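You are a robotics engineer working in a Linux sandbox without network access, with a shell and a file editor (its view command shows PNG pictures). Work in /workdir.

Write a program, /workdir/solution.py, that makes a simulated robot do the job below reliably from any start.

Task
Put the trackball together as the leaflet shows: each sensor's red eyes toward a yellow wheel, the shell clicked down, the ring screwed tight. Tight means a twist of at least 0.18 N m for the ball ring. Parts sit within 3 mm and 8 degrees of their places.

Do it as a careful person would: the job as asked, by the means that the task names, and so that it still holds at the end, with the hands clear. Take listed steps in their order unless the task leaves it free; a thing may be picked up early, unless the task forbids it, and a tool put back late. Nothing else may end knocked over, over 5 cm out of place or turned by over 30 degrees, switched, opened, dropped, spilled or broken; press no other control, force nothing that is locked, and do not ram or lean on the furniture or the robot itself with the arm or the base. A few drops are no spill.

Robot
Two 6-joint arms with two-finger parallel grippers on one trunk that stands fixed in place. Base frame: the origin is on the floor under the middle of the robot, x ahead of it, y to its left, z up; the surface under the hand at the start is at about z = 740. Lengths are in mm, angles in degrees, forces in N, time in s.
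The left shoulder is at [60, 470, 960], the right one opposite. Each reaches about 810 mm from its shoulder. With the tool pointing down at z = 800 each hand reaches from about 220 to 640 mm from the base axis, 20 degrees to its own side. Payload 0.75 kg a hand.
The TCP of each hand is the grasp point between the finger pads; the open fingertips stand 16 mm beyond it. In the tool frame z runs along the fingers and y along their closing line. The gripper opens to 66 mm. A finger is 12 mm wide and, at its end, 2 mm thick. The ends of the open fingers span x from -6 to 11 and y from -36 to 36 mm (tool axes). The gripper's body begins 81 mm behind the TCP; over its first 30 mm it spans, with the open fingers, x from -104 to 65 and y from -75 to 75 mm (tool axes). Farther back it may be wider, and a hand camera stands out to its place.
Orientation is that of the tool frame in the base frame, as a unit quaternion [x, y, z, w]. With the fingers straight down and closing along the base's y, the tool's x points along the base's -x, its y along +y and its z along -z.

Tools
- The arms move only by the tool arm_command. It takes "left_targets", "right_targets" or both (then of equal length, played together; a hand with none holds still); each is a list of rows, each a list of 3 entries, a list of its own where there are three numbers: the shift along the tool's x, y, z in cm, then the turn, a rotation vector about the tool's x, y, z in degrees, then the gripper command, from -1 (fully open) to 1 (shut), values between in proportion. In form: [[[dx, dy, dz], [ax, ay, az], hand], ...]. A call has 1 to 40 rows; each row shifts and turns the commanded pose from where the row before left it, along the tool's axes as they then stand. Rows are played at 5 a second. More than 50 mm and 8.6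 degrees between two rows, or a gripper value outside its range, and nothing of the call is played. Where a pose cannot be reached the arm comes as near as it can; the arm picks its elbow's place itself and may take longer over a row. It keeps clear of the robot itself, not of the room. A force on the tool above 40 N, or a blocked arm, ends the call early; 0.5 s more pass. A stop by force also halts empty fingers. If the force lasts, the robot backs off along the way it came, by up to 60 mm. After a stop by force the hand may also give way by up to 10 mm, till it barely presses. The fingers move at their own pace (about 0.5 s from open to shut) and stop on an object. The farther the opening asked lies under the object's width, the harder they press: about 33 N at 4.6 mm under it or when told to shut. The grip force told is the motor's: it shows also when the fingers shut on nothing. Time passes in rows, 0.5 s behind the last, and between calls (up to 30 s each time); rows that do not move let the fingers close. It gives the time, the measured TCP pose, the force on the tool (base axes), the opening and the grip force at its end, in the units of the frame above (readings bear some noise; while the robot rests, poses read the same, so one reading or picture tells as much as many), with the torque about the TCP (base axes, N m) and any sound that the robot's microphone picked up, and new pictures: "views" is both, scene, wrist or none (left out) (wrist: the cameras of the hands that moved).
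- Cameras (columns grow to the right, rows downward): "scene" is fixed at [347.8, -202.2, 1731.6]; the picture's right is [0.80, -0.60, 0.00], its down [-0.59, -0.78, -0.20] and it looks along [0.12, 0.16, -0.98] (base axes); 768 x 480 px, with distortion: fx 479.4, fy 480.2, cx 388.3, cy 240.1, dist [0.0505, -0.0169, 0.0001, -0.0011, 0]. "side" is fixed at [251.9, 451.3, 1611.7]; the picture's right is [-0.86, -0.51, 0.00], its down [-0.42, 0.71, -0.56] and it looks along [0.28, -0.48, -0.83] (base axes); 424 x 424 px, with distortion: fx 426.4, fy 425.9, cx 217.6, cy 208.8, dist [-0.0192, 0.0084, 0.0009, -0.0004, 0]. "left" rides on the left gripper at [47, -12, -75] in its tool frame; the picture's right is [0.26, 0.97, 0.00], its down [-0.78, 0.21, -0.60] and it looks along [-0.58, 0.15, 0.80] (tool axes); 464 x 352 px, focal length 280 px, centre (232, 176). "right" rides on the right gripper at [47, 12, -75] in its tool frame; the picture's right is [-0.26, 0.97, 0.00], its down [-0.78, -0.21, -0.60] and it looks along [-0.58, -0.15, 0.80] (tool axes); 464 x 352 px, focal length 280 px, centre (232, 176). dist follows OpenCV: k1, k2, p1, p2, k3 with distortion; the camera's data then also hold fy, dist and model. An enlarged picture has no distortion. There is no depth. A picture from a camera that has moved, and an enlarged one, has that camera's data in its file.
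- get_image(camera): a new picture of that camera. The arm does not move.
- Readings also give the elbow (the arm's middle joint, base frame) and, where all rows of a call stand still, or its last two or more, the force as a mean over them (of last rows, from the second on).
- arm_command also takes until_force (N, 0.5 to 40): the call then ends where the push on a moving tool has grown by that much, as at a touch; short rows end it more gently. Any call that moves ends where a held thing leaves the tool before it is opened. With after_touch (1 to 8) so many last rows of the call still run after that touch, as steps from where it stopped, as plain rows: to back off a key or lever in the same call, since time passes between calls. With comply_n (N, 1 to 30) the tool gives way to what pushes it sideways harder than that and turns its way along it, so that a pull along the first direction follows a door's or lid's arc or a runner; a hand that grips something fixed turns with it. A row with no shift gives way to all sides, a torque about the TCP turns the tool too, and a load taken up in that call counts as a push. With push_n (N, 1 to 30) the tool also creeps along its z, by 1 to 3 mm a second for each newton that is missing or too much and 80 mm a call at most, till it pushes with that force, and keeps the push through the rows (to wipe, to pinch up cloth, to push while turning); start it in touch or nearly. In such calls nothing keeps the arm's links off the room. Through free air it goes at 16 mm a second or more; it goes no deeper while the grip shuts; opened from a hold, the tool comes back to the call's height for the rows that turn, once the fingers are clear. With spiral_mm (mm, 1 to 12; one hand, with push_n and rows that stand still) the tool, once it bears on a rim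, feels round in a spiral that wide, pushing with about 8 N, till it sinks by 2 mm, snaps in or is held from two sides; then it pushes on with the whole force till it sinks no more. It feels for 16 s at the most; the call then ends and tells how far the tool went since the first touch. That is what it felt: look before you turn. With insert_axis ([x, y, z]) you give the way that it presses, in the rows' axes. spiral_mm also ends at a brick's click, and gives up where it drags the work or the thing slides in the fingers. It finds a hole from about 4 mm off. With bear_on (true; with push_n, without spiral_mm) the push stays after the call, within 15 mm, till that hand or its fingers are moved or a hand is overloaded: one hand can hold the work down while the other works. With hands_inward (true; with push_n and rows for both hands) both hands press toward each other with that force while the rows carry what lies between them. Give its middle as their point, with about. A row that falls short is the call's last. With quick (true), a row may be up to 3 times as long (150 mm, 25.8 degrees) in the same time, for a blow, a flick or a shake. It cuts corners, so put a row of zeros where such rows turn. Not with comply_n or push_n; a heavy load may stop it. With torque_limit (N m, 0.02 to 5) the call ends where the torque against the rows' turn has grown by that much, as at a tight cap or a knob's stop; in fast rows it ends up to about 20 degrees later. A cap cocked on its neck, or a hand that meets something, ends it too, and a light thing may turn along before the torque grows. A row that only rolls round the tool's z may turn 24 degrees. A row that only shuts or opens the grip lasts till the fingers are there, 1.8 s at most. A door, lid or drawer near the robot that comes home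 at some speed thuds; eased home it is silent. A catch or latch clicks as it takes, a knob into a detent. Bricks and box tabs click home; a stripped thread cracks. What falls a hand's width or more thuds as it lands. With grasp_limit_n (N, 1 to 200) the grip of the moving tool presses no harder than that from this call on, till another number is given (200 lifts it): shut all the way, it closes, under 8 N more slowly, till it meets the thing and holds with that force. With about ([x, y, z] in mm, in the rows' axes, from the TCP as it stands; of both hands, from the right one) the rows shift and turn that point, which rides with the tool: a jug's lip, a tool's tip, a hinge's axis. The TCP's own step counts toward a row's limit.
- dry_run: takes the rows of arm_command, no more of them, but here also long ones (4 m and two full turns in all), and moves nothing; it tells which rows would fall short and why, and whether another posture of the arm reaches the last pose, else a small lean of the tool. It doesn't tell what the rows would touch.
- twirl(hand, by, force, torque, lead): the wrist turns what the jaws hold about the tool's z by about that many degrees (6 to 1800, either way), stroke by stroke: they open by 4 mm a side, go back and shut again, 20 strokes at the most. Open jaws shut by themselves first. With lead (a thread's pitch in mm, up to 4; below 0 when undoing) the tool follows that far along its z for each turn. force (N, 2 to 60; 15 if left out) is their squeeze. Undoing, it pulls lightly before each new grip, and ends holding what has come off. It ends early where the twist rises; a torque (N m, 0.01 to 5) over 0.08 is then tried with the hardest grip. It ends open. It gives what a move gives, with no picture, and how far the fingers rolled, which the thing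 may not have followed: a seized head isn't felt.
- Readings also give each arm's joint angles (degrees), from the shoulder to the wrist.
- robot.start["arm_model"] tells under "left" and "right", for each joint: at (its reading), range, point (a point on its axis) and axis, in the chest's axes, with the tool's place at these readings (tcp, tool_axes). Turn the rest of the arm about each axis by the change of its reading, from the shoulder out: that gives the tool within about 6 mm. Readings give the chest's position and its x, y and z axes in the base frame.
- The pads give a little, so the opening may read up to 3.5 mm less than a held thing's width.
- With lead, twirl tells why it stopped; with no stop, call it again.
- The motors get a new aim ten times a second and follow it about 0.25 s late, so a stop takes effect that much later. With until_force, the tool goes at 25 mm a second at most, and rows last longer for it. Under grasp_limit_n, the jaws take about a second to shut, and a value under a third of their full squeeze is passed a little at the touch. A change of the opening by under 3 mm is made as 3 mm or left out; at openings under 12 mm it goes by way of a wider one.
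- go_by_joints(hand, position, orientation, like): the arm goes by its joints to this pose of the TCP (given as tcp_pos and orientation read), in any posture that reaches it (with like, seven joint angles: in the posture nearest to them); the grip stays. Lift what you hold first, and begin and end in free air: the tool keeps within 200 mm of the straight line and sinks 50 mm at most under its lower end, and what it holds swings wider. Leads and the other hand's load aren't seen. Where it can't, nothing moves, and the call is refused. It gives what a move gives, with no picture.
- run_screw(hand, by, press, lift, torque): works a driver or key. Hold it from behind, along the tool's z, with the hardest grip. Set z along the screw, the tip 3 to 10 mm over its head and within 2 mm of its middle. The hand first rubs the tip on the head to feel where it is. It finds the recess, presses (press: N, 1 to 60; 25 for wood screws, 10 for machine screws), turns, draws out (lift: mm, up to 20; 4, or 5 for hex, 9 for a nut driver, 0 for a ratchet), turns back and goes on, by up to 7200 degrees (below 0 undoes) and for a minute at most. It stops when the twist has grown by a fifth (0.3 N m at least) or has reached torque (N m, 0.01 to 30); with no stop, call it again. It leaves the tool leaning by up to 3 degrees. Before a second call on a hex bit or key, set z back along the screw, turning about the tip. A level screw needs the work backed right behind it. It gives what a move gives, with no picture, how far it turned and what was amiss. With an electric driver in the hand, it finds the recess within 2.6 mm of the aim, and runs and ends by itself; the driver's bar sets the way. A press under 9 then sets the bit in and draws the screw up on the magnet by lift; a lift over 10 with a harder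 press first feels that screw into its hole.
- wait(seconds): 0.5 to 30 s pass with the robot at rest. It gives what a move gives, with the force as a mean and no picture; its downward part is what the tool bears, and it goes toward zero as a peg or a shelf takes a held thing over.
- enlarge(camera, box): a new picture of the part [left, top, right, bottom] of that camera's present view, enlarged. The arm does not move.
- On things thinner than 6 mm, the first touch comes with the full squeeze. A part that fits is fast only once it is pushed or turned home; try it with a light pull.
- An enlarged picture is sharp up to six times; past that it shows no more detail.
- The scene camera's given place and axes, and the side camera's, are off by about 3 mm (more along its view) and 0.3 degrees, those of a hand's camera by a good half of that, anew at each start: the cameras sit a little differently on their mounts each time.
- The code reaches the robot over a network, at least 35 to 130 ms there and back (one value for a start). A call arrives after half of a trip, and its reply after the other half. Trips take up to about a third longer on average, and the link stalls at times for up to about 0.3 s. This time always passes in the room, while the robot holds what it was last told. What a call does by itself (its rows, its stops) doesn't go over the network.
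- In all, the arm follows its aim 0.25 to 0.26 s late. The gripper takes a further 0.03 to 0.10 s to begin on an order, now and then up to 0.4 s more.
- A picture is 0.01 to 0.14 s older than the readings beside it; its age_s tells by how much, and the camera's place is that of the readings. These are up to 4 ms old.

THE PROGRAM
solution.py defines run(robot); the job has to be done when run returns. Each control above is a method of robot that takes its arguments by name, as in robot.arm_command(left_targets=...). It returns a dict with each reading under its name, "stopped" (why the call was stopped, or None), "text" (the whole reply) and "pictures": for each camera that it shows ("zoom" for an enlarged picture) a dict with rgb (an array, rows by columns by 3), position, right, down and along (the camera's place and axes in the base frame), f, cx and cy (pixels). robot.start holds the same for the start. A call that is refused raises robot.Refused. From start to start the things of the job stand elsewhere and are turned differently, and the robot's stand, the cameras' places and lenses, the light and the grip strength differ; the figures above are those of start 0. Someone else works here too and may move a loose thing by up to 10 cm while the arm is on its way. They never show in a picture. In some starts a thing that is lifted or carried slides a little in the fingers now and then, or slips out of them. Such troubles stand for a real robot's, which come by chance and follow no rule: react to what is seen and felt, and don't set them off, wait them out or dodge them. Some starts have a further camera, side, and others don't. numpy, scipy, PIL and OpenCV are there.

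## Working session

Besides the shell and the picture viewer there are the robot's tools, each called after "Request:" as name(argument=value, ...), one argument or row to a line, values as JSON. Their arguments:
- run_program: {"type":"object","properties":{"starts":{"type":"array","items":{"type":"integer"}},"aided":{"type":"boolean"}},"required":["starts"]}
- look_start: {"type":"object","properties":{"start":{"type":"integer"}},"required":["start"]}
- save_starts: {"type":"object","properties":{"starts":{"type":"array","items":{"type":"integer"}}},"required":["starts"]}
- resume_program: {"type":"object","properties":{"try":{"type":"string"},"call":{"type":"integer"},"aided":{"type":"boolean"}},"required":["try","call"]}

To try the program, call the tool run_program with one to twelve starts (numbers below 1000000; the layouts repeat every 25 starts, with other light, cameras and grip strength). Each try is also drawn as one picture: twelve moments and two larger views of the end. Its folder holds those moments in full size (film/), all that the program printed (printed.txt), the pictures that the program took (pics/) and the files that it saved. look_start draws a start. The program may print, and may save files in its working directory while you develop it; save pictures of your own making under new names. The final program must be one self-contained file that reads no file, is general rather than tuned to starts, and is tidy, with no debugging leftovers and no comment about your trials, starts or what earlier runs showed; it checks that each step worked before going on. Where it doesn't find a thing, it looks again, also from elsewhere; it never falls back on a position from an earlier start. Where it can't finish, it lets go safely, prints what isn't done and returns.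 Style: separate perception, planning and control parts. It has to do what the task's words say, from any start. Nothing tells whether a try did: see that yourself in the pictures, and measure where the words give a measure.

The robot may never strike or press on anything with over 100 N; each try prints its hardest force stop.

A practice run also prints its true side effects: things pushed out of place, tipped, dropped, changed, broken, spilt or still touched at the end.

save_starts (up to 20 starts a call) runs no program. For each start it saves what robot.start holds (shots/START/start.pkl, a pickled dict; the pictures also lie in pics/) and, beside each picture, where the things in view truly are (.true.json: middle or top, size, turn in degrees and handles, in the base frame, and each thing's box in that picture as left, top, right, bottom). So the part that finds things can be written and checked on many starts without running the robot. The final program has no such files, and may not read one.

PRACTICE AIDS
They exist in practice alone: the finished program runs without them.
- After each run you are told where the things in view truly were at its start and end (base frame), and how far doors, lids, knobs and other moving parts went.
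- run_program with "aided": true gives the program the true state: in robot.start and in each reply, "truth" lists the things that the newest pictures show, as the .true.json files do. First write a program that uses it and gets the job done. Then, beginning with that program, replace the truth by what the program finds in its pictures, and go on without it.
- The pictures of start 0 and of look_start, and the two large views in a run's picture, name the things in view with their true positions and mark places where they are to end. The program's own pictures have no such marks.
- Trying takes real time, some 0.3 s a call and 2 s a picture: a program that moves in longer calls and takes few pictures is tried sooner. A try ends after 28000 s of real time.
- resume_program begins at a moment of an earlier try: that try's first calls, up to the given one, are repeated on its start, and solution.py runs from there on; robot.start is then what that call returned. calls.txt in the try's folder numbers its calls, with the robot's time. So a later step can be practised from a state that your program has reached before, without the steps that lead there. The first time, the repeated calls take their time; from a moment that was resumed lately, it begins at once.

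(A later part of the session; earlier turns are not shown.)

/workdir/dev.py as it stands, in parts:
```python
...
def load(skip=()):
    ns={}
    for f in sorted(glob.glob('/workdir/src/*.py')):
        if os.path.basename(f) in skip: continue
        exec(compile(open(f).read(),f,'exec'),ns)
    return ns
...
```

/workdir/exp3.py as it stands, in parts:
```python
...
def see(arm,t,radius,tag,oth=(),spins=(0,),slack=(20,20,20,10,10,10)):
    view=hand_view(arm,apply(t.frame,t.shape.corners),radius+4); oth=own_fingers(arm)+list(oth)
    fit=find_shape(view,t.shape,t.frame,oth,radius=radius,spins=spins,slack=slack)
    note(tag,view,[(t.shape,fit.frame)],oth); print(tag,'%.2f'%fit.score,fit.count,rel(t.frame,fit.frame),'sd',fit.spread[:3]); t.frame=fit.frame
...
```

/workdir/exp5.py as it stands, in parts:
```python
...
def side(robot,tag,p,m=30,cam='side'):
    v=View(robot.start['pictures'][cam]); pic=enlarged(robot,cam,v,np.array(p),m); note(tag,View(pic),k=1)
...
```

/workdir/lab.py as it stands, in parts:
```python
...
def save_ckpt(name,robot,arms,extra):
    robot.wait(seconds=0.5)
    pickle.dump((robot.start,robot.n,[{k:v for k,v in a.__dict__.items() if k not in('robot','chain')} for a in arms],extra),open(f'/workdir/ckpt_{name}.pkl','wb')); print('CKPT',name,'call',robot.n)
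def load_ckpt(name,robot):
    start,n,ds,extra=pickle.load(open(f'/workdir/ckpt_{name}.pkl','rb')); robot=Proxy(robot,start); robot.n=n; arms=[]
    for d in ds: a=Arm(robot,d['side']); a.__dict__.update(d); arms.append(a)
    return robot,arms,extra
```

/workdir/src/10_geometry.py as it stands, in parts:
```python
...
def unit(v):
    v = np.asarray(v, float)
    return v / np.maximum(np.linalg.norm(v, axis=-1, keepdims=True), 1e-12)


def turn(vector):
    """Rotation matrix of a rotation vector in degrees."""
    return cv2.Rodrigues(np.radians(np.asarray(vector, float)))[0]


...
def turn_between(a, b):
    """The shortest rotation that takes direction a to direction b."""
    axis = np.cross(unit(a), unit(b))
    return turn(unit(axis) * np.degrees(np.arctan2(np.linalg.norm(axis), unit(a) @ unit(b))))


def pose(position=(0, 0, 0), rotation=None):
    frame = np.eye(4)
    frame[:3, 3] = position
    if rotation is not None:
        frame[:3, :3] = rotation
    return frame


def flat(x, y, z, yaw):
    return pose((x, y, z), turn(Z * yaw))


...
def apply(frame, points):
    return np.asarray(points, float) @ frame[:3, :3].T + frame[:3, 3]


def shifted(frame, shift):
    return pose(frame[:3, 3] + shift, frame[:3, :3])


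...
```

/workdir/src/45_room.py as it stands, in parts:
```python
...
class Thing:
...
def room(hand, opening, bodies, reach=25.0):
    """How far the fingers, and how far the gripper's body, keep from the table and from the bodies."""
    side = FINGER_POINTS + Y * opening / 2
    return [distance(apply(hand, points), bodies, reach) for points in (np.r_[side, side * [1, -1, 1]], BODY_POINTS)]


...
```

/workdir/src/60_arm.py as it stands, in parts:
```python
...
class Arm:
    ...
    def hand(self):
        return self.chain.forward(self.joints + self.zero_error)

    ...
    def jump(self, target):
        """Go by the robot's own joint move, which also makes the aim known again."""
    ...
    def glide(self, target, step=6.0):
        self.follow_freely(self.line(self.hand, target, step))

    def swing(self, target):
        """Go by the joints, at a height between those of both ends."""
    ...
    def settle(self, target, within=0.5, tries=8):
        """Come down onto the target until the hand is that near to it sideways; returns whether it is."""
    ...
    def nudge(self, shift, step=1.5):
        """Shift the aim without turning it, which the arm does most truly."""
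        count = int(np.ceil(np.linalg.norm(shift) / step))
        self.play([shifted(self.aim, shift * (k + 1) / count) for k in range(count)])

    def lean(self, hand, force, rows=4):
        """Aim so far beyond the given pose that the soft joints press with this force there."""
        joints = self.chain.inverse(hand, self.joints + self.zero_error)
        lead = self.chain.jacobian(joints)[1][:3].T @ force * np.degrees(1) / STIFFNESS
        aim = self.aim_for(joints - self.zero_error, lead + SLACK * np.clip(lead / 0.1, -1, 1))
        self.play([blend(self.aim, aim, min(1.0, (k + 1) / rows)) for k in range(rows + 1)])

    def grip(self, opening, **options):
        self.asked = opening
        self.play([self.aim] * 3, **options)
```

```bash
cd /workdir; cat dev.py lab.py sv.py mont.py; cat exp3.py
```

```text
# dev helper: exec the source parts into one namespace
import glob,pickle,sys,json,os
def load(skip=()):
    ns={}
    for f in sorted(glob.glob('/workdir/src/*.py')):
        if os.path.basename(f) in skip: continue
        exec(compile(open(f).read(),f,'exec'),ns)
    return ns
globals().update(load())
np.set_printoptions(suppress=True,precision=2,linewidth=200)
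from mont import mont
def draw(view,items,others=(),k=2,gain=1.0,img=None):
    im=view.rgb[...,::-1] if img is None else img
    if gain!=1: im=(255*(im/255.)**(1/gain)).astype(np.uint8)
    im=cv2.resize(im,None,fx=k,fy=k,interpolation=cv2.INTER_CUBIC)
    for shape,frame in items:
        o=Outline(view,shape,frame,others,most=3000)
        if len(o.index)==0: continue
        o.search(frame,3); m,_=o.misses(frame)
        for p,mm,st in zip(o.pixels,m,o.step):
            c=(0,255,0) if abs(mm)<1 else (0,0,255)
            cv2.circle(im,tuple(int(x) for x in np.round(((p+.5)*k-.5)*16)),12,c,-1,cv2.LINE_AA,4)
    return im
def refine(make,params,free,groups,rounds=(5,3,3,2),fixed_pose=False,spacing=0.7,slack=(20,20,20,10,10,10),most=1500):
    """groups: list of dict(views, frame, others); fits free params of make(params)->solids"""
    P=dict(params)
    for reach in rounds:
        sh=Shape(make(P),spacing)
        # derivative of sample points by nearest corners
        D=[]
        for n in free:
            Q=dict(P); Q[n]+=1e-3; s2=make(Q); d=[]
            for a,b in zip(sh.solids,s2):
                if not a.trace: continue
                dc=(b.corners-a.corners)/1e-3
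                for e0,e1 in a.ends:
                    i0=np.abs(a.corners-e0).sum(1).argmin(); i1=np.abs(a.corners-e1).sum(1).argmin()
                    c=max(1,int(np.linalg.norm(e1-e0)/spacing)); t=((np.arange(c)+.5)/c)[:,None]
                    d.append(dc[i0]*(1-t)+dc[i1]*t)
            D.append(np.concatenate(d))
        D=np.array(D); x=np.zeros(len(free))
        for g in groups:
            g['o']=[o for o in (Outline(v,sh,g['frame'],g.get('others',()),most) for v in g['views']) if len(o.index)>5]
            for o in g['o']: o.search(g['frame'],reach)
        N=len(free)+6*len(groups)
        for width in np.geomspace(1.3*reach,max(.45*reach,1.2),8):
            H=np.eye(N)*0.05; b=np.zeros(N); tot=[]
            H[:len(free),:len(free)]+=np.eye(len(free))*1.0
            for gi,g in enumerate(groups):
                sl=np.r_[np.arange(len(free)),len(free)+6*gi+np.arange(6)]
                H[sl[-6:],sl[-6:]]+=4/np.square(np.array(g.get('slack',slack),float))
                for o in g['o']:
                    pts=o.points+np.einsum('k,knj->nj',x,D[:,o.index])
                    m,st=o.misses(g['frame'],pts)
                    w=o.weight*np.minimum(st/.12,1)*np.maximum(1-(m/width)**2,0)**2
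                    Jp=o.jacobian(g['frame']); Jx=np.einsum('nj,knj->nk',Jp[:,:3]@g['frame'][:3,:3],D[:,o.index])
                    Jm=np.c_[Jx,Jp]; H[np.ix_(sl,sl)]+=Jm.T@(Jm*w[:,None]); b[sl]-=Jm.T@(w*m); tot.append(np.abs(m)<1)
            s=np.linalg.solve(H,b); x+=s[:len(free)]
            for gi,g in enumerate(groups):
                d=s[len(free)+6*gi:][:6]; g['frame']=pose(g['frame'][:3,3]+d[:3],turn(d[3:])@g['frame'][:3,:3])
        for n,v in zip(free,x): P[n]+=v
        print('reach',reach,'inl',np.concatenate(tot).mean().round(3))
    sd=np.sqrt(np.diag(np.linalg.inv(H)))
    print(', '.join('%s=%.2f(%.2f)'%(n,P[n],e) for n,e in zip(free,sd)))
    return P
from dev import *
import time
SHAPES={'trackball base':BASE,'encoder roller':ENCODER,'sensor board':SENSOR,'idler roller':IDLER,'trackball shell':SHELL,'ball ring':RING,'tracker ball':BALL,'shell holder':SHELL_HOLDER,'roller holder':ROLLER_HOLDER}
DROP={'trackball base':12,'trackball shell':16,'ball ring':5,'shell holder':14,'roller holder':14}
def truth_things(reply):
    out=[]
    for t in reply['truth'] if isinstance(reply['truth'],list) else reply['truth']['things']:
        if t['name'] in SHAPES or t['name']=='tracker ball':
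            c=np.array(t['centre'],float); c[2]-=DROP.get(t['name'],0)
            out.append(Thing(t['name'],SHAPES.get(t['name']),flat(*c,t['yaw'])))
    return out
N=[0]
def note(tag,view,items=(),others=(),k=1.5):
    N[0]+=1
    cv2.imwrite('dbg_%02d_%s.jpg'%(N[0],tag),draw(view,items,others,k=k,gain=1.3))
    pickle.dump((view.picture,view.frame,[f for s,f in items]),open('dbg_%02d_%s.pkl'%(N[0],tag),'wb'))
def fmt(F): return '[%.1f %.1f %.1f | %.1f %.1f yaw %.1f]'%(*F[:3,3],*np.degrees(np.arcsin(F[2,:2])),heading(F[:3,0]))
def rel(A,B):
    D=inv(A)@B; return '(%.2f %.2f %.2f | %.1f %.1f %.1f)'%(*D[:3,3],*turn_of(D[:3,:3]))
class Proxy:
    def __init__(s,robot,start): s._r=robot; s.start=start; s.n=0; s.Refused=robot.Refused
    def __getattr__(s,k):
        f=getattr(s._r,k)
        def g(**kw): s.n+=1; return f(**kw)
        return g
def save_ckpt(name,robot,arms,extra):
    robot.wait(seconds=0.5)
    pickle.dump((robot.start,robot.n,[{k:v for k,v in a.__dict__.items() if k not in('robot','chain')} for a in arms],extra),open(f'/workdir/ckpt_{name}.pkl','wb')); print('CKPT',name,'call',robot.n)
def load_ckpt(name,robot):
    start,n,ds,extra=pickle.load(open(f'/workdir/ckpt_{name}.pkl','rb')); robot=Proxy(robot,start); robot.n=n; arms=[]
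    for d in ds: a=Arm(robot,d['side']); a.__dict__.update(d); arms.append(a)
    return robot,arms,extra
from lab import *
def load_sv(s):
    d=pickle.load(open(glob.glob(f'/workdir/runs/03[012]_start{s}/survey.pkl')[0],'rb'))
    T=json.load(open(f'/workdir/shots/{s}/pics/000_scene.true.json'))['things']
    T=list(d['truth'])
    for f in glob.glob(f'/workdir/shots/{s}/pics/*.true.json'):
        T+=[t for t in json.load(open(f))['things'] if not any(t['name']==u['name'] and np.allclose(t['centre'],u['centre'],atol=3) for u in T)]
    return [View(p) for p in d['tiles']],T,d['whole']
if __name__=='__main__':
    ims=[]
    for s in range(25):
        m=Map(load_sv(s)[0]); im=np.ascontiguousarray(m.rgb[::-1,::-1,::-1]).astype(np.uint8); cv2.putText(im,str(s),(10,530),0,2,(0,0,255),4); ims.append(im)
    cv2.imwrite('v/a.png',mont(ims,4,440))
import sys,cv2,numpy as np
def mont(ims,cols,w=None):
    ims=[cv2.imread(i) if isinstance(i,str) else i for i in ims]
    if w: ims=[cv2.resize(i,(w,int(i.shape[0]*w/i.shape[1])),interpolation=cv2.INTER_AREA if w<i.shape[1] else cv2.INTER_CUBIC) for i in ims]
    H=max(i.shape[0] for i in ims);W=max(i.shape[1] for i in ims)
    rows=(len(ims)+cols-1)//cols
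    o=np.zeros((rows*H,cols*W,3),np.uint8)
    for k,i in enumerate(ims):
        o[k//cols*H:k//cols*H+i.shape[0],k%cols*W:k%cols*W+i.shape[1]]=i
    return o
if __name__=='__main__':
    cv2.imwrite(sys.argv[1],mont(sys.argv[4:],int(sys.argv[2]),int(sys.argv[3]) or None))
from lab import *
def upright(frame):
    side = unit(np.cross(Z, frame[:3, 0]))
    return pose(frame[:3, 3], np.array([frame[:3, 0], side, np.cross(frame[:3, 0], side)]).T)
def see_base(arm,base,first,tag='base',oth=()):
    view=hand_view(arm,apply(base.frame,BASE.corners),25 if first else 5)
    oth=own_fingers(arm)+list(oth)
    fit=find_shape(view,BASE,base.frame,oth,radius=28 if first else 8,spins=(-4,0,4) if first else (0,),swing=first)
    note(tag,view,[(BASE,fit.frame)],oth)
    level=base.frame if first else flat(*fit.frame[:2,3],TABLE,heading(fit.frame[:3,0]))
    print(tag,'%.2f'%fit.score,rel(base.frame,fit.frame),end=' ')
    base.frame=arm.learn_errors(fit.frame,level,(4,4,.6,.25,.25,.6) if first else (99,99,.6,.25,.25,99)); print(fmt(base.frame),arm.zero_error)
def see(arm,t,radius,tag,oth=(),spins=(0,),slack=(20,20,20,10,10,10)):
    view=hand_view(arm,apply(t.frame,t.shape.corners),radius+4); oth=own_fingers(arm)+list(oth)
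    fit=find_shape(view,t.shape,t.frame,oth,radius=radius,spins=spins,slack=slack)
    note(tag,view,[(t.shape,fit.frame)],oth); print(tag,'%.2f'%fit.score,fit.count,rel(t.frame,fit.frame),'sd',fit.spread[:3]); t.frame=fit.frame
def move_base(L,base,bodies,goal):
    best=None
    for seat,xs in [(IDLER_SEAT,(16.3,-16.3))]+[(s,(24.8,)) for s in ENCODER_SEATS]:
        for x,flip,tilt in itertools.product(xs,(0,180),range(0,50,5)):
            g=seat@pose((x,0,-6),turn(Z*flip)@turn(Y*-tilt)@DOWN)
            h=base.frame@g
            if L.chain.reach(h) is None or L.chain.reach(shifted(h,50*Z)) is None: continue
            f,b=room(h,26,bodies+[base.body])
            if f<1.5 or b<10: continue
            c=tilt+np.linalg.norm(g[:2,3])*.3
            if best is None or c<best[0]: best=(c,g,tilt,f,b)
    c,g,tilt,f,b=best
    L.grip(26)
    L.swing(L.chain.leaning(shifted(base.frame@g,80*Z))); see_base(L,base,True)
    L.glide(shifted(base.frame@g,20*Z)); see_base(L,base,False)
    L.glide(base.frame@g,3); L.grip(0); print('width',L.opening)
    hold=inv(L.hand)@base.frame
    goal=shifted(base.frame,[goal[0,3]-base.place[0],goal[1,3]-base.place[1],0]); H=L.hand
    L.follow(L.line(L.hand,goal@inv(hold),5)); print('drag',rel(goal@inv(hold),L.hand),L.force); L.lean(L.hand,0*Z)
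    base.frame=flat(*(L.hand@hold)[:2,3],TABLE,heading((L.hand@hold)[:3,0])); L.grip(26); L.glide(shifted(L.hand,50*Z)); see_base(L,base,False)
def grasps(t):
    if t.shape is SENSOR:
        for flip,pitch,roll in itertools.product((0,180),(0,-8,8,-16,16,-24,24),(0,-6,6)):
            yield abs(pitch)+abs(roll)+flip/100,pose(rotation=turn(X*roll)),pose((0,0,5),turn(Y*pitch)@turn(Z*flip)@DOWN)@pose(Z*4)
        return
    middle=4.75 if t.shape is ENCODER else 0
    for flip,pitch,roll,depth,al in itertools.product((0,180),(0,-10,10,-20,20),(0,-10,10,-20,20),(4,3),(0,-5,5)):
        yield abs(pitch)+abs(roll)+(4.5-depth)*8+abs(al),pose(rotation=turn(X*roll)),pose((middle+al,0,0),turn(Y*pitch)@turn(Z*flip)@DOWN)@pose(Z*depth)
def fit_part(L,t,seat,base,bodies,fitted,off=(0,0,0)):
    sensor=t.shape is SENSOR; width=24 if sensor else 12; tag=t.name[:3]
    up=(lambda F:F) if sensor else upright
    inbase=lambda:[base.body]+[(s,base.frame@f) for s,f in fitted]
    for c,r,g in sorted(grasps(t),key=lambda x:x[0]):
        h=up(t.frame)@r@g; p=base.frame@seat@g
        if any(L.chain.reach(x) is None for x in (h,shifted(h,40*Z),p,shifted(p,40*Z))): continue
        a,b=room(h,width+9,bodies+inbase()),room(p,width+6,bodies+inbase())
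        if min(a[0],b[0])>1 and min(a[1],b[1])>10: break
    else: print('no grasp'); return
    print('==',t.name,'cost',c,np.round(a+b,1))
    L.grip(width+9)
    G=lambda:up(t.frame)@r@g
    L.swing(L.chain.leaning(shifted(G(),70*Z))); L.glide(shifted(G(),35*Z)); see(L,t,15,tag+'1',bodies,spins=(-6,0,6))
    L.glide(shifted(G(),14*Z),4); see(L,t,4,tag+'2',bodies)
    L.glide(G(),2); print(' at',rel(G(),L.hand)); t.frame=up(t.frame)@r; L.grip(0); print(' width',L.opening,L.reply['left_grip_force'])
    hold=inv(L.hand)@t.frame; hold[1,3]=0
    L.glide(shifted(L.hand,40*Z),3); t.frame=L.hand@hold; see(L,t,4,tag+'h',slack=(5,5,5,5,5,5)); hold=inv(L.hand)@t.frame; print(' hold',rel(inv(g),hold))
    L.glide(L.chain.leaning(shifted(L.hand,30*Z)))
    def P(up_by):
        S=base.frame@seat@pose(off); H=S@inv(hold)
        if not sensor: H=S@pose(rotation=turn(X*-np.degrees(np.arcsin((inv(S)@H)[2,1])*np.sign((inv(S)@H)[1,1]))))@inv(hold)
        return shifted(H,Z*up_by)
    L.swing(P(60)); L.glide(P(25)); see_base(L,base,False,tag+'b1',[(t.shape,L.hand@hold)]+inbase()[1:])
    L.glide(P(14),3); t.frame=L.hand@hold; see(L,t,3,tag+'h2',slack=(5,5,5,5,5,5)); hold=inv(L.hand)@t.frame
    see_base(L,base,False,tag+'b2',[(t.shape,L.hand@hold)]+inbase()[1:])
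    ok=L.settle(P(10.5),tries=12); print(' settled',ok,rel(base.frame@seat,L.hand@hold))
    for i in range(5):
        L.nudge(-3*Z,.6); print('   ',rel(base.frame@seat,L.hand@hold),L.force)
    t.frame=L.hand@hold; see(L,t,3,tag+'h3',slack=(5,5,5,5,5,5))
    L.grip(width+6); L.glide(shifted(L.hand,30*Z),3); fitted.append((t.shape,seat))
    see_base(L,base,False,tag+'b3',inbase()[1:]); t.frame=base.frame@seat; see(L,t,5,tag+'end',[base.body]); L.glide(shifted(L.hand,40*Z))
def run(robot):
    robot=Proxy(robot,robot.start)
    L=Arm(robot,'left'); R=Arm(robot,'right')
    R.swing(pose([250,-450,980],DOWN)); 
    calibrate_mount(L)
    L.swing(pose([250,450,980],DOWN))
    T=truth_things(robot.get_image(camera='scene')); base=[t for t in T if t.shape is BASE][0]
    T=[t for t in T if t.shape not in (None,BASE,ROLLER_HOLDER)]+[Thing('rh',ROLLER_HOLDER,flat(548,220,740,-93))]
    move_base(L,base,[t.body for t in T],flat(275,20,TABLE,-130))
    fitted=[]
    for shape,seat in [(ENCODER,ENCODER_SEATS[0]),(ENCODER,ENCODER_SEATS[1]),(IDLER,IDLER_SEAT),(SENSOR,SENSOR_SEATS[0]),(SENSOR,SENSOR_SEATS[1])]:
        t=[t for t in T if t.shape is shape][0]; T.remove(t)
        if shape is ENCODER and t.place[2]<750: t.frame=t.frame@pose(rotation=turn(Y*6))
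        fit_part(L,t,seat,base,[x.body for x in T],fitted)
    L.swing(pose([250,450,980],DOWN))
    save_ckpt('a',robot,[L,R],base.frame)
```

```bash
cd /workdir; cat exp5.py exp6.py exp8.py
```

```text
from exp3 import *
def side(robot,tag,p,m=30,cam='side'):
    v=View(robot.start['pictures'][cam]); pic=enlarged(robot,cam,v,np.array(p),m); note(tag,View(pic),k=1)
def run(robot):
    robot,(L,R),B=load_ckpt('a',robot); base=Thing('base',BASE,B)
    fitted=[(ENCODER,s) for s in ENCODER_SEATS]+[(SENSOR,s) for s in SENSOR_SEATS]
    fit_part(L,Thing('idler',IDLER,flat(518,233,756,-75)),IDLER_SEAT,base,[(ROLLER_HOLDER,flat(548,220,740,-93))],fitted)
    L.swing(pose([250,450,980],DOWN))
    print('mount',calibrate_mount(R)); R.grip(58)
    base.frame=flat(302,25,740,-168); inb=lambda:[(s,base.frame@f) for s,f in fitted]
    shell=Thing('shell',SHELL,pose((497,-147,766),turn(Z*-15))@pose((0,0,-16)))
    for phi in (90,270,0,180):
        g=pose((0,NECK,28.1),turn(Z*phi)@DOWN)@pose(rotation=turn(Z*0))
        if R.chain.reach(shifted(shell.frame@g,30*Z)) is not None and R.chain.reach(shifted(base.frame@SHELL_SEAT@g,50*Z)) is not None: break
    print('phi',phi)
    R.swing(shifted(base.frame@SHELL_SEAT@g,60*Z)); see_base(R,base,True,'rb1',inb()); R.glide(shifted(base.frame@SHELL_SEAT@g,20*Z)); see_base(R,base,False,'rb2',inb())
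    R.glide(shifted(R.hand,40*Z)); R.swing(R.chain.leaning(shifted(shell.frame@g,70*Z)))
    save_ckpt('b',robot,[L,R],(base.frame,g))
    see(R,shell,20,'sh1',spins=(-4,0,4)); print(fmt(shell.frame))
    R.glide(shifted(shell.frame@g,25*Z)); see(R,shell,5,'sh2'); print(fmt(shell.frame))
    R.glide(shifted(shell.frame@g,8*Z),4); see(R,shell,3,'sh3')
    R.glide(shell.frame@g,2); print('at',rel(shell.frame@g,R.hand),R.force); R.grip(0); print('width',R.opening); hold=inv(R.hand)@shell.frame
    R.glide(shifted(R.hand,50*Z),4); shell.frame=R.hand@hold; see(R,shell,4,'shh'); hold=inv(R.hand)@shell.frame; print('hold',rel(inv(g),hold),R.force)
    P=lambda u:shifted(base.frame@SHELL_SEAT@inv(hold),u*Z)
    R.swing(P(55)); R.glide(P(34)); shell.frame=R.hand@hold; see(R,shell,3,'shh2'); hold=inv(R.hand)@shell.frame
    R.glide(P(12),3); print(R.settle(P(7),tries=10),rel(base.frame@SHELL_SEAT,R.hand@hold))
    side(robot,'side1',apply(base.frame,BASE.corners),20)
    for i in range(4):
        R.nudge(-3*Z,.6); print('   ',rel(base.frame@SHELL_SEAT,R.hand@hold),R.force)
    for F in (5,10,15,20,25):
        R.lean(R.hand,-F*Z); print('  F',F,rel(base.frame@SHELL_SEAT,R.hand@hold),R.force)
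    print(R.reply['text'][:1500])
    R.lean(R.hand,0*Z); R.grip(58); R.glide(shifted(R.hand,40*Z)); shell.frame=base.frame@SHELL_SEAT; see(R,shell,5,'shend')
    side(robot,'side2',apply(base.frame,BASE.corners),20)
    save_ckpt('c',robot,[L,R],(base.frame,g))
from exp5 import *
def run(robot):
    robot,(L,R),(B,g)=load_ckpt('b',robot); base=Thing('base',BASE,B)
    shell=Thing('shell',SHELL,pose((497,-147,766),turn(Z*-15))@pose((0,0,-16)))
    see(R,shell,20,'sh1',spins=(-4,0,4))
    R.glide(shifted(shell.frame@g,15*Z)); see(R,shell,5,'sh2')
    R.glide(shell.frame@g,2); print('at',rel(shell.frame@g,R.hand),R.force); R.grip(0); hold=inv(R.hand)@shell.frame
    R.glide(shifted(R.hand,50*Z),4)
    P=lambda u:shifted(base.frame@SHELL_SEAT@inv(hold),u*Z)
    R.swing(P(55)); R.glide(P(34)); shell.frame=R.hand@hold; see(R,shell,3,'shh2'); hold=inv(R.hand)@shell.frame
    R.glide(P(12),3); print(R.settle(P(7),tries=10),rel(base.frame@SHELL_SEAT,R.hand@hold))
    R.nudge(-8*Z,.6); H=R.hand
    for F in range(6,24,2):
        R.lean(H,-F*Z,2); print('  F',F,rel(base.frame@SHELL_SEAT,R.hand@hold),R.force)
        if 'snap' in R.reply['text']: break
    R.lean(R.hand,0*Z); R.grip(58); R.glide(shifted(R.hand,40*Z)); shell.frame=base.frame@SHELL_SEAT; see(R,shell,5,'shend')
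    ball=Thing('ball',BALL,pose((544,-283,773))); G=lambda:pose(ball.place,turn(Z*0)@DOWN)@pose(Z*3)
    R.glide(shifted(R.hand,30*Z)); R.swing(shifted(G(),70*Z)); see(R,ball,15,'ball1',slack=(20,20,20,.1,.1,.1)); R.glide(shifted(G(),25*Z)); see(R,ball,4,'ball2',slack=(20,20,20,.1,.1,.1))
    R.glide(G(),3); print('at',rel(G(),R.hand)); R.grip(0); print('width',R.opening); hold=inv(R.hand)@ball.frame
    R.glide(shifted(R.hand,45*Z),4); ball.frame=R.hand@hold; see(R,ball,3,'ballh',slack=(20,20,20,.1,.1,.1)); c=apply(inv(R.hand),ball.place); print('ball in hand',c)
    Q=lambda u:pose(apply(base.frame,(0,NECK,40+u))-DOWN@(c*[1,1,0]),DOWN)
    R.swing(Q(40)); see(R,shell,6,'shb',[(BALL,R.hand@hold)]); base.frame=shell.frame@inv(SHELL_SEAT); R.glide(Q(18)); R.glide(Q(1.5),2); print('at',rel(Q(0),R.hand),R.force)
    R.grip(46); R.glide(shifted(R.hand,30*Z)); ball.frame=base.frame@BALL_SEAT; see(R,shell,4,'shc',[ball.body]);  ball.frame=shell.frame@inv(SHELL_SEAT)@BALL_SEAT; see(R,ball,5,'ballend',[shell.body],slack=(20,20,20,.1,.1,.1))
    R.grip(66); R.glide(shifted(R.hand,30*Z))
    ring=Thing('ring',RING,pose((454,-308,753),turn(turn(Z*-102)@Y*19))@pose((0,0,-5)))
    R.swing(pose(ring.place+75*Z,DOWN)); see(R,ring,15,'ring1',slack=(20,20,20,20,20,20))
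    def G():
        n=ring.frame[:3,2]; y=unit(np.cross(n,Z)); y*=np.sign(y[1]) or 1
        return pose(apply(ring.frame,(0,0,2.5)),np.array([np.cross(y,-n),y,-n]).T)@pose((2.3,0,0))
    R.glide(shifted(G(),30*Z)); see(R,ring,4,'ring2'); R.glide(shifted(G(),14*Z)); see(R,ring,4,'ring3'); print(fmt(ring.frame),room(G(),66,[(SHELL_HOLDER,flat(524,-205,740,-102))]))
    R.glide(G(),2); print('at',rel(G(),R.hand),R.force); R.grip(0); print('width',R.opening); hold=inv(R.hand)@ring.frame
    R.glide(shifted(R.hand,60*Z),4); ring.frame=R.hand@hold; see(R,ring,4,'ringh'); hold=inv(R.hand)@ring.frame; print('hold',fmt(hold))
    def Q(u):
        c=apply(base.frame,(0,NECK,40+u)); Rr=turn_between(DOWN@hold[:3,2],Z)@DOWN
        return pose(c-Rr@hold[:3,3],Rr)
    ball.frame=base.frame@BALL_SEAT
    R.swing(Q(45)); R.glide(Q(16)); see(R,shell,5,'shr',[(RING,R.hand@hold),ball.body]); base.frame=shell.frame@inv(SHELL_SEAT)
    print(R.settle(Q(3),tries=10),rel(Q(0),R.hand))
    for i in range(4):
        R.nudge(-2.4*Z,.6); print('   ',rel(Q(0),R.hand),R.force)
    ring.frame=R.hand@hold; see(R,ring,3,'ringp',[ball.body,shell.body]); print('ring in base',rel(base.frame,ring.frame))
    side(robot,'side2',apply(base.frame,BASE.corners),20)
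    save_ckpt('c',robot,[L,R],(base.frame,hold))
from lab import *
def run(robot):
    L=Arm(robot,'left'); R=Arm(robot,'right')
    for A in (L,R): A.jump(pose([120,230*A.sign,950],DOWN))
    r=robot.get_image(camera='scene')
    V=table_views(robot); print(len(V))
    pickle.dump(dict(whole=r['pictures']['scene'],tiles=[v.picture for v in V],truth=r['truth']),open('survey.pkl','wb'))
```

```bash
cd /workdir; python -c "
import pickle
start,n,ds,extra=pickle.load(open('ckpt_b.pkl','rb'))
print(n,[{k:(v if k in ('sag','zero_error','asked') else None) for k,v in d.items()} for d in ds])
print(extra)
"; ls runs; tail -30 runs/026_start20/printed.txt; cat shots/20/pics/000_scene.true.json | python -c "
import json,sys
d=json.load(sys.stdin)
for k,v in d.items():
    if k!='things': print(k,v)
for t in d['things']: print(t)
"
```

```text
216 [{'side': None, 'sign': None, 'zero_error': array([-0.6621858 ,  0.34608954, -0.50426755, -0.49040462,  2.04936014,
        0.87815074]), 'zero_spread': None, 'sag': array([ 0.31802802,  0.45206033, -0.30782   , -0.80141789,  0.2649155 ,
        0.60305913]), 'doubt': None, 'joints': None, 'opening': None, 'force': None, 'reply': None, 'aim': None, 'learnt_at': None, 'asked': 18, 'mount': None}, {'side': None, 'sign': None, 'zero_error': array([-0.84284294, -0.3179031 , -0.58530749,  3.71748338,  1.44385309,
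        0.60585808]), 'zero_spread': None, 'sag': array([-0.06640111, -0.92246102,  0.75884714, -0.0347054 , -0.6088569 ,
       -0.4052598 ]), 'doubt': None, 'joints': None, 'opening': None, 'force': None, 'reply': None, 'aim': None, 'learnt_at': None, 'asked': 58, 'mount': None}]
(array([[-9.77141741e-01,  2.12555815e-01, -3.74739566e-03,
         2.98682047e+02],
       [-2.12577985e-01, -9.77118187e-01,  7.11687299e-03,
         2.47303397e+01],
       [-2.14891571e-03,  7.75080748e-03,  9.99967653e-01,
         7.39960641e+02],
       [ 0.00000000e+00,  0.00000000e+00,  0.00000000e+00,
         1.00000000e+00]]), array([[-6.123234e-17, -1.000000e+00,  0.000000e+00,  0.000000e+00],
       [-1.000000e+00,  6.123234e-17,  0.000000e+00,  1.265000e+01],
       [ 0.000000e+00,  0.000000e+00, -1.000000e+00,  2.810000e+01],
       [ 0.000000e+00,  0.000000e+00,  0.000000e+00,  1.000000e+00]]))
003_start0
004_start0
005_start0
006_start20
007_start20
008_start20
009_start20
010_start20
011_start20
012_start20
013_start20
014_start20
015_start20
016_start20
017_start20
018_start20
019_start20
020_start20
021_start20
022_start20
023_start20
024_start20
025_start20
026_start20
027_start20
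028_start20
028_start3
029_start3
030_start0
031_start1
031_start10
031_start11
031_start12
031_start2
031_start3
031_start4
031_start5
031_start6
031_start7
031_start8
031_start9
032_start13
032_start14
032_start15
032_start16
032_start17
032_start18
032_start19
032_start20
032_start21
032_start22
032_start23
032_start24
sh3 0.85 359 (-0.24 0.66 0.19 | -0.1 0.1 0.0) sd [0.1  0.11 0.16]
at (0.89 -0.88 0.27 | 0.1 0.1 -0.2) [-6.5 -7.3  1.4]
width 44.0
shh 0.79 328 (0.89 1.29 -0.11 | 0.3 0.1 0.1) sd [0.15 0.11 0.19]
hold (0.06 1.44 0.25 | 0.4 0.2 -0.1) [ 0.3  0.7 -4.1]
shh2 0.78 318 (-0.07 0.12 -0.08 | 0.0 -0.2 -0.1) sd [0.07 0.12 0.13]
True (0.37 0.51 5.80 | 0.1 -0.1 -0.0)
    (0.04 0.21 3.34 | -0.0 -0.1 -0.0) [-2.8 -5.1  0.9]
    (-0.12 0.03 1.94 | -0.0 -0.1 -0.0) [-2.5 -5.3  2.4]
    (-0.49 -0.37 1.45 | -0.1 0.0 -0.0) [-3.7 -6.   6.2]
    (-0.81 -0.85 1.51 | -0.2 0.1 -0.0) [-3.  -5.8  8.3]
  F 5 (-0.72 -0.81 1.40 | -0.2 -0.0 -0.0) [ 0.2  3.7 13.4]
  F 10 (-0.94 -0.58 1.26 | -0.1 0.0 -0.0) [-1.4 -2.3 18.4]
   SOUND ['heard: snap']
  F 15 (-0.67 -0.14 0.20 | 0.2 -0.1 -0.0) [-0.2 -1.9 27.1]
  F 20 (-0.63 0.21 -0.81 | 0.2 -0.2 -0.0) [ 0.3  1.3 32.3]
Traceback (most recent call last):
  File "/workdir/exp5.py", line 31, in run
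    R.lean(R.hand,-F*Z); print('  F',F,rel(base.frame@SHELL_SEAT,R.hand@hold),R.force)
    ~~~~~~^^^^^^^^^^^^^
  File "/workdir/src/60_arm.py", line 158, in lean
    self.play([blend(self.aim, aim, min(1.0, (k + 1) / rows)) for k in range(rows + 1)])
    ~~~~~~~~~^^^^^^^^^^^^^^^^^^^^^^^^^^^^^^^^^^^^^^^^^^^^^^^^^^^^^^^^^^^^^^^^^^^^^^^^^^^
  File "/workdir/src/60_arm.py", line 81, in play
    raise Setback(f"the {self.side} arm was stopped: {self.reply['stopped']}")
Setback: the right arm was stopped: stopped in row 5 (right hand): the force on the tool passed its limit at 41 N (the readings are from after the stop); the commanded pose is now the measured one
time_s 0.0
{'name': 'trackball base', 'centre': [439.0, 23.0, 752.0], 'size': [110.0, 135.0, 24.0], 'yaw': -171.0, 'tilt': 0, 'foot_top_z': [740.0, 763.0], 'box': [344, 217, 427, 293]}
{'name': 'encoder roller', 'centre': [469.0, 116.0, 748.0], 'size': [52.0, 20.0, 20.0], 'yaw': -2.0, 'tilt': 124, 'foot_top_z': [731.0, 764.0], 'box': [426, 242, 439, 269]}
{'name': 'sensor board', 'centre': [577.0, 166.0, 762.0], 'size': [6.0, 24.0, 24.0], 'yaw': -93.0, 'tilt': 2, 'foot_top_z': [750.0, 774.0], 'box': [474, 292, 480, 305]}
{'name': 'encoder roller', 'centre': [552.0, 396.0, 748.0], 'size': [52.0, 20.0, 20.0], 'yaw': -52.0, 'tilt': 19, 'foot_top_z': [733.0, 763.0], 'box': [572, 245, 591, 268]}
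{'name': 'sensor board', 'centre': [503.0, 170.0, 762.0], 'size': [6.0, 24.0, 24.0], 'yaw': -93.0, 'tilt': 2, 'foot_top_z': [750.0, 774.0], 'box': [464, 255, 469, 269]}
{'name': 'idler roller', 'centre': [520.0, 234.0, 756.0], 'size': [35.0, 12.0, 12.0], 'yaw': -75.0, 'tilt': 0, 'foot_top_z': [750.0, 762.0], 'box': [491, 258, 507, 269]}
{'name': 'tracker ball', 'centre': [544.0, -283.0, 773.0], 'size': [38.0, 38.0, 38.0], 'yaw': -102.0, 'tilt': 0, 'foot_top_z': [754.0, 792.0], 'box': [231, 338, 253, 359]}
{'name': 'trackball shell', 'centre': [497.0, -147.0, 766.0], 'size': [110.0, 135.0, 32.0], 'yaw': -15.0, 'tilt': 6, 'foot_top_z': [740.0, 791.0], 'box': [269, 274, 344, 334]}
{'name': 'ball ring', 'centre': [454.0, -308.0, 753.0], 'size': [54.0, 54.0, 10.0], 'yaw': 167.0, 'tilt': 19, 'foot_top_z': [740.0, 767.0], 'box': [208, 293, 236, 321]}
{'name': 'shell holder', 'centre': [524.0, -205.0, 754.0], 'size': [220.0, 170.0, 28.0], 'yaw': -102.0, 'tilt': 0, 'foot_top_z': [740.0, 768.0], 'box': [223, 284, 343, 377]}
{'name': 'roller holder', 'centre': [548.0, 220.0, 754.0], 'size': [170.0, 170.0, 28.0], 'yaw': -93.0, 'tilt': 0, 'foot_top_z': [740.0, 768.0], 'box': [443, 229, 553, 331]}
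```

```bash
cd /workdir; cat > exp9.py <<'EOF'
from exp5 import *
def run(robot):
    robot,(L,R),(B,g)=load_ckpt('b',robot); base=Thing('base',BASE,B)
    R.sag=np.array([0.0, 0.32, -0.55, 0.0, -0.08, 0.0])
    R.jump(shifted(R.hand,10*Z))
    shell=Thing('shell',SHELL,pose((497,-147,766),turn(Z*-15))@pose((0,0,-16)))
    see(R,shell,20,'sh1',spins=(-4,0,4))
    R.glide(shifted(shell.frame@g,15*Z)); see(R,shell,5,'sh2')
    print(R.settle(shifted(shell.frame@g,6*Z),within=.9)); R.glide(shell.frame@g,2); print('at',rel(shell.frame@g,R.hand),R.force); R.grip(0); print('width',R.opening); hold=inv(R.hand)@shell.frame
    R.glide(shifted(R.hand,50*Z),4)
    P=lambda u:shifted(base.frame@SHELL_SEAT@inv(hold),u*Z)
    R.swing(P(55)); R.glide(P(34)); shell.frame=R.hand@hold; see(R,shell,5,'shh2'); hold=inv(R.hand)@shell.frame
    R.glide(P(12),3); print(R.settle(P(7),tries=10),rel(base.frame@SHELL_SEAT,R.hand@hold))
    R.nudge(-9*Z,.6); H=R.hand
    for F in range(6,24,2):
        R.lean(H,-F*Z,2); print('  F',F,rel(base.frame@SHELL_SEAT,R.hand@hold),R.force)
        if 'snap' in R.reply['text']: break
    R.lean(R.hand,0*Z); R.grip(58); R.glide(shifted(R.hand,40*Z)); shell.frame=base.frame@SHELL_SEAT; see(R,shell,5,'shend')
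    ball=Thing('ball',BALL,pose((544,-283,773))); G=lambda:pose(ball.place,turn(Z*0)@DOWN)@pose(Z*3)
    R.glide(shifted(R.hand,30*Z)); R.swing(shifted(G(),70*Z)); see(R,ball,15,'ball1',slack=(20,20,20,.1,.1,.1)); R.glide(shifted(G(),25*Z)); see(R,ball,4,'ball2',slack=(20,20,20,.1,.1,.1))
    R.glide(G(),3); print('at',rel(G(),R.hand)); R.grip(0); print('width',R.opening); hold=inv(R.hand)@ball.frame
    R.glide(shifted(R.hand,45*Z),4); ball.frame=R.hand@hold; see(R,ball,3,'ballh',slack=(20,20,20,.1,.1,.1)); c=apply(inv(R.hand),ball.place); print('ball in hand',c)
    Q=lambda u:pose(apply(base.frame,(0,NECK,40+u))-DOWN@(c*[1,1,0]),DOWN)
    R.swing(Q(40)); see(R,shell,6,'shb',[(BALL,R.hand@hold)]); base.frame=shell.frame@inv(SHELL_SEAT); R.glide(Q(18)); print(R.settle(Q(8),within=.8)); R.glide(Q(1.5),2); print('at',rel(Q(0),R.hand),R.force)
    side(robot,'sideb',apply(base.frame,BASE.corners),20)
    R.grip(46); R.glide(shifted(R.hand,30*Z)); ball.frame=base.frame@BALL_SEAT; see(R,shell,4,'shc',[ball.body]);  ball.frame=shell.frame@inv(SHELL_SEAT)@BALL_SEAT; see(R,ball,8,'ballend',[shell.body],slack=(20,20,20,.1,.1,.1))
    R.grip(66); R.glide(shifted(R.hand,30*Z))
    ring=Thing('ring',RING,pose((454,-308,753),turn(turn(Z*-102)@Y*19))@pose((0,0,-5)))
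    R.swing(pose(ring.place+75*Z,DOWN)); see(R,ring,15,'ring1',slack=(20,20,20,20,20,20))
    def G():
        n=ring.frame[:3,2]; y=unit(np.cross(n,Z)); y*=np.sign(y[1]) or 1
        return pose(apply(ring.frame,(0,0,2.5)),np.array([np.cross(y,-n),y,-n]).T)@pose((2.3,0,0))
    R.glide(shifted(G(),30*Z)); see(R,ring,4,'ring2'); R.glide(shifted(G(),14*Z)); see(R,ring,4,'ring3'); print(fmt(ring.frame),room(G(),66,[(SHELL_HOLDER,flat(524,-205,740,-102))]))
    R.glide(G(),2); print('at',rel(G(),R.hand),R.force); R.grip(0); print('width',R.opening); hold=inv(R.hand)@ring.frame
    R.glide(shifted(R.hand,60*Z),4); ring.frame=R.hand@hold; see(R,ring,4,'ringh'); hold=inv(R.hand)@ring.frame; print('hold',fmt(hold))
    def Q(u):
        c=apply(base.frame,(0,NECK,40+u)); Rr=turn_between(DOWN@hold[:3,2],Z)@DOWN
        return pose(c-Rr@hold[:3,3],Rr)
    ball.frame=base.frame@BALL_SEAT
    R.swing(Q(45)); R.glide(Q(16)); see(R,shell,5,'shr',[(RING,R.hand@hold),ball.body]); base.frame=shell.frame@inv(SHELL_SEAT)
    save_ckpt('c',robot,[L,R],(base.frame,hold))
    print(R.settle(Q(3),tries=10),rel(Q(0),R.hand))
    for i in range(5):
        R.nudge(-2.4*Z,.6); print('   ',rel(Q(0),R.hand),R.force)
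    ring.frame=R.hand@hold; see(R,ring,3,'ringp',[ball.body,shell.body]); print('ring in base',rel(base.frame,ring.frame))
    side(robot,'side2',apply(base.frame,BASE.corners),20)
    save_ckpt('d',robot,[L,R],(base.frame,hold))
EOF
cat > solution.py <<'EOF'
import sys
sys.path.insert(0,'/workdir')
from exp9 import run
EOF
```

```text
(no output)
```

Request:
resume_program(
  try="026_start20",
  call=216,
  aided=true,
)

```text
start 20: the program ran to its end; ended at 520 s after 75 calls; force stops 0; side effects: tb ring is still touched; picture: runs/033_start20/film.png
truly, at the start (base frame, mm): trackball base middle [439.0, 23.0, 752.0], turned -171.0 degrees; encoder roller middle [469.0, 116.0, 748.0], turned -2.0 degrees; sensor board middle [577.0, 166.0, 762.0], turned -93.0 degrees; encoder roller middle [552.0, 396.0, 748.0], turned -52.0 degrees; sensor board middle [503.0, 170.0, 762.0], turned -93.0 degrees; idler roller middle [520.0, 234.0, 756.0], turned -75.0 degrees; tracker ball middle [544.0, -283.0, 773.0], turned -102.0 degrees; trackball shell middle [497.0, -147.0, 766.0], turned -15.0 degrees; ball ring middle [454.0, -308.0, 753.0], turned 167.0 degrees; shell holder middle [524.0, -205.0, 754.0], turned -102.0 degrees; roller holder middle [548.0, 220.0, 754.0], turned -93.0 degrees
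truly, at the end (base frame, mm): trackball base middle [302.0, 25.0, 752.0], turned -168.0 degrees; encoder roller middle [322.0, -7.0, 760.0], turned -168.0 degrees; sensor board middle [352.0, 0.0, 760.0], turned -168.0 degrees; encoder roller middle [280.0, 21.0, 760.0], turned -78.0 degrees; sensor board middle [275.0, 50.0, 760.0], turned -78.0 degrees; idler roller middle [317.0, 31.0, 760.0], turned 147.0 degrees; tracker ball middle [305.0, 13.0, 771.0], turned -102.0 degrees; trackball shell middle [302.0, 25.0, 764.0], turned -168.0 degrees; ball ring middle [305.0, 13.0, 783.0], turned 84.0 degrees; shell holder middle [524.0, -205.0, 754.0], turned -102.0 degrees; roller holder middle [548.0, 220.0, 754.0], turned -93.0 degrees
sh1 0.89 374 (-3.56 0.13 2.47 | -4.7 -5.0 0.0) sd [0.16 0.19 0.36]
sh2 0.84 353 (1.30 1.17 -0.17 | -0.0 -0.0 -0.1) sd [0.11 0.11 0.17]
True
at (1.09 1.33 1.06 | -0.3 0.5 -0.0) [-4.9 -3.9  3.3]
width 44.0
shh2 0.80 327 (-0.16 0.78 -0.00 | -0.1 -0.1 -0.0) sd [0.07 0.12 0.13]
True (-0.11 0.49 5.86 | 0.1 -0.0 -0.1)
  F 6 (-0.87 -0.41 1.21 | -0.1 0.1 -0.2) [-2.6 -6.  13. ]
  F 8 (-0.85 -0.31 1.21 | -0.1 0.1 -0.2) [-0.3 -2.2 15.1]
  F 10 (-0.84 -0.31 1.11 | -0.1 0.1 -0.1) [ 0.  -0.7 18.2]
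  F 12 (-0.81 -0.40 1.05 | -0.2 0.0 -0.2) [-0.4 -0.2 21.2]
   SOUND ['heard: snap']
  F 14 (-0.80 -0.31 0.35 | -0.2 0.0 -0.2) [ 3.   5.  24.1]
shend 0.82 339 (0.24 0.52 0.31 | 0.8 0.0 0.1) sd [0.11 0.19 0.25]
ball1 0.94 101 (-1.88 4.20 2.64 | -0.0 -0.0 -0.0) sd [0.12 0.07 0.37]
ball2 0.82 93 (0.57 0.35 0.69 | 0.0 0.0 -0.0) sd [0.09 0.06 0.23]
at (1.56 -1.40 1.61 | 0.4 0.2 -0.1)
width 36.2
ballh 0.86 90 (0.73 -0.06 -0.47 | -0.0 -0.0 0.0) sd [0.08 0.06 0.16]
ball in hand [-2.35 -0.22 -4.08]
shb 0.89 361 (-1.17 -0.39 -0.00 | -0.1 -0.5 -0.1) sd [0.16 0.08 0.17]
True
at (-0.37 -0.07 -1.91 | -0.1 -0.2 -0.1) [ 0.  -0.6  1.4]
shc 0.90 389 (0.41 -0.64 -0.01 | 0.3 -0.2 -0.1) sd [0.13 0.07 0.16]
ballend 1.00 54 (0.27 -0.05 -0.98 | 0.0 -0.0 0.0) sd [0.42 0.13 0.74]
ring1 0.70 167 (-1.49 4.42 2.88 | -0.7 0.2 -2.3) sd [0.12 0.09 0.38]
ring2 0.59 139 (-0.49 3.68 -2.05 | 0.6 0.8 0.6) sd [0.11 0.16 0.24]
ring3 0.56 128 (0.59 -0.15 -0.16 | 0.1 0.6 0.2) sd [0.1  0.15 0.2 ]
[452.9 -299.1 751.3 | 1.9 18.6 yaw -1.5] [np.float64(1.504897754242009), 25.0]
at (-0.30 -1.68 -0.78 | 0.3 -0.2 -0.1) [-3.6  0.1  3.9]
width 52.4
ringh 0.54 108 (2.20 0.02 0.23 | 0.5 0.3 -2.2) sd [0.09 0.17 0.18]
hold [-2.6 -0.0 2.9 | 0.6 -0.4 yaw -93.5]
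shr 0.94 377 (-0.27 0.03 0.23 | -0.1 0.1 -0.0) sd [0.11 0.07 0.14]
CKPT c call 280
True (-0.18 -0.29 -2.35 | -0.1 0.1 0.2)
    (-0.39 -0.20 -0.73 | -0.3 -0.0 0.3) [0.3 0.7 2. ]
    (-0.42 0.02 0.77 | -0.3 -0.0 0.3) [1.9 1.5 2.8]
    (-0.11 0.26 2.34 | -0.3 0.1 0.3) [2.2 4.3 5.2]
    (-0.25 0.24 2.37 | -0.3 -0.0 0.3) [1.7 4.1 8.7]
    (-0.25 0.24 2.37 | -0.3 -0.0 0.3) [-0.3  1.1 11.3]
ringp 0.60 120 (0.37 -0.17 0.03 | -0.2 -1.8 -0.2) sd [0.12 0.07 0.22]
ring in base (-0.07 12.77 37.65 | 0.1 -0.1 81.0)
CKPT d call 291
```

```bash
cd /workdir; ls runs/033_start20; python mont.py v/a.png 2 700 runs/033_start20/dbg_*side2.jpg runs/033_start20/dbg_*ringp.jpg runs/033_start20/dbg_*ring3.jpg runs/033_start20/dbg_*ringh.jpg
```

```text
calls.txt
dbg_01_sh1.jpg
dbg_01_sh1.pkl
dbg_02_sh2.jpg
dbg_02_sh2.pkl
dbg_03_shh2.jpg
dbg_03_shh2.pkl
dbg_04_shend.jpg
dbg_04_shend.pkl
dbg_05_ball1.jpg
dbg_05_ball1.pkl
dbg_06_ball2.jpg
dbg_06_ball2.pkl
dbg_07_ballh.jpg
dbg_07_ballh.pkl
dbg_08_shb.jpg
dbg_08_shb.pkl
dbg_09_sideb.jpg
dbg_09_sideb.pkl
dbg_10_shc.jpg
dbg_10_shc.pkl
dbg_11_ballend.jpg
dbg_11_ballend.pkl
dbg_12_ring1.jpg
dbg_12_ring1.pkl
dbg_13_ring2.jpg
dbg_13_ring2.pkl
dbg_14_ring3.jpg
dbg_14_ring3.pkl
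dbg_15_ringh.jpg
dbg_15_ringh.pkl
dbg_16_shr.jpg
dbg_16_shr.pkl
dbg_17_ringp.jpg
dbg_17_ringp.pkl
dbg_18_side2.jpg
dbg_18_side2.pkl
film
film.png
pics
printed.txt
solution.py
```

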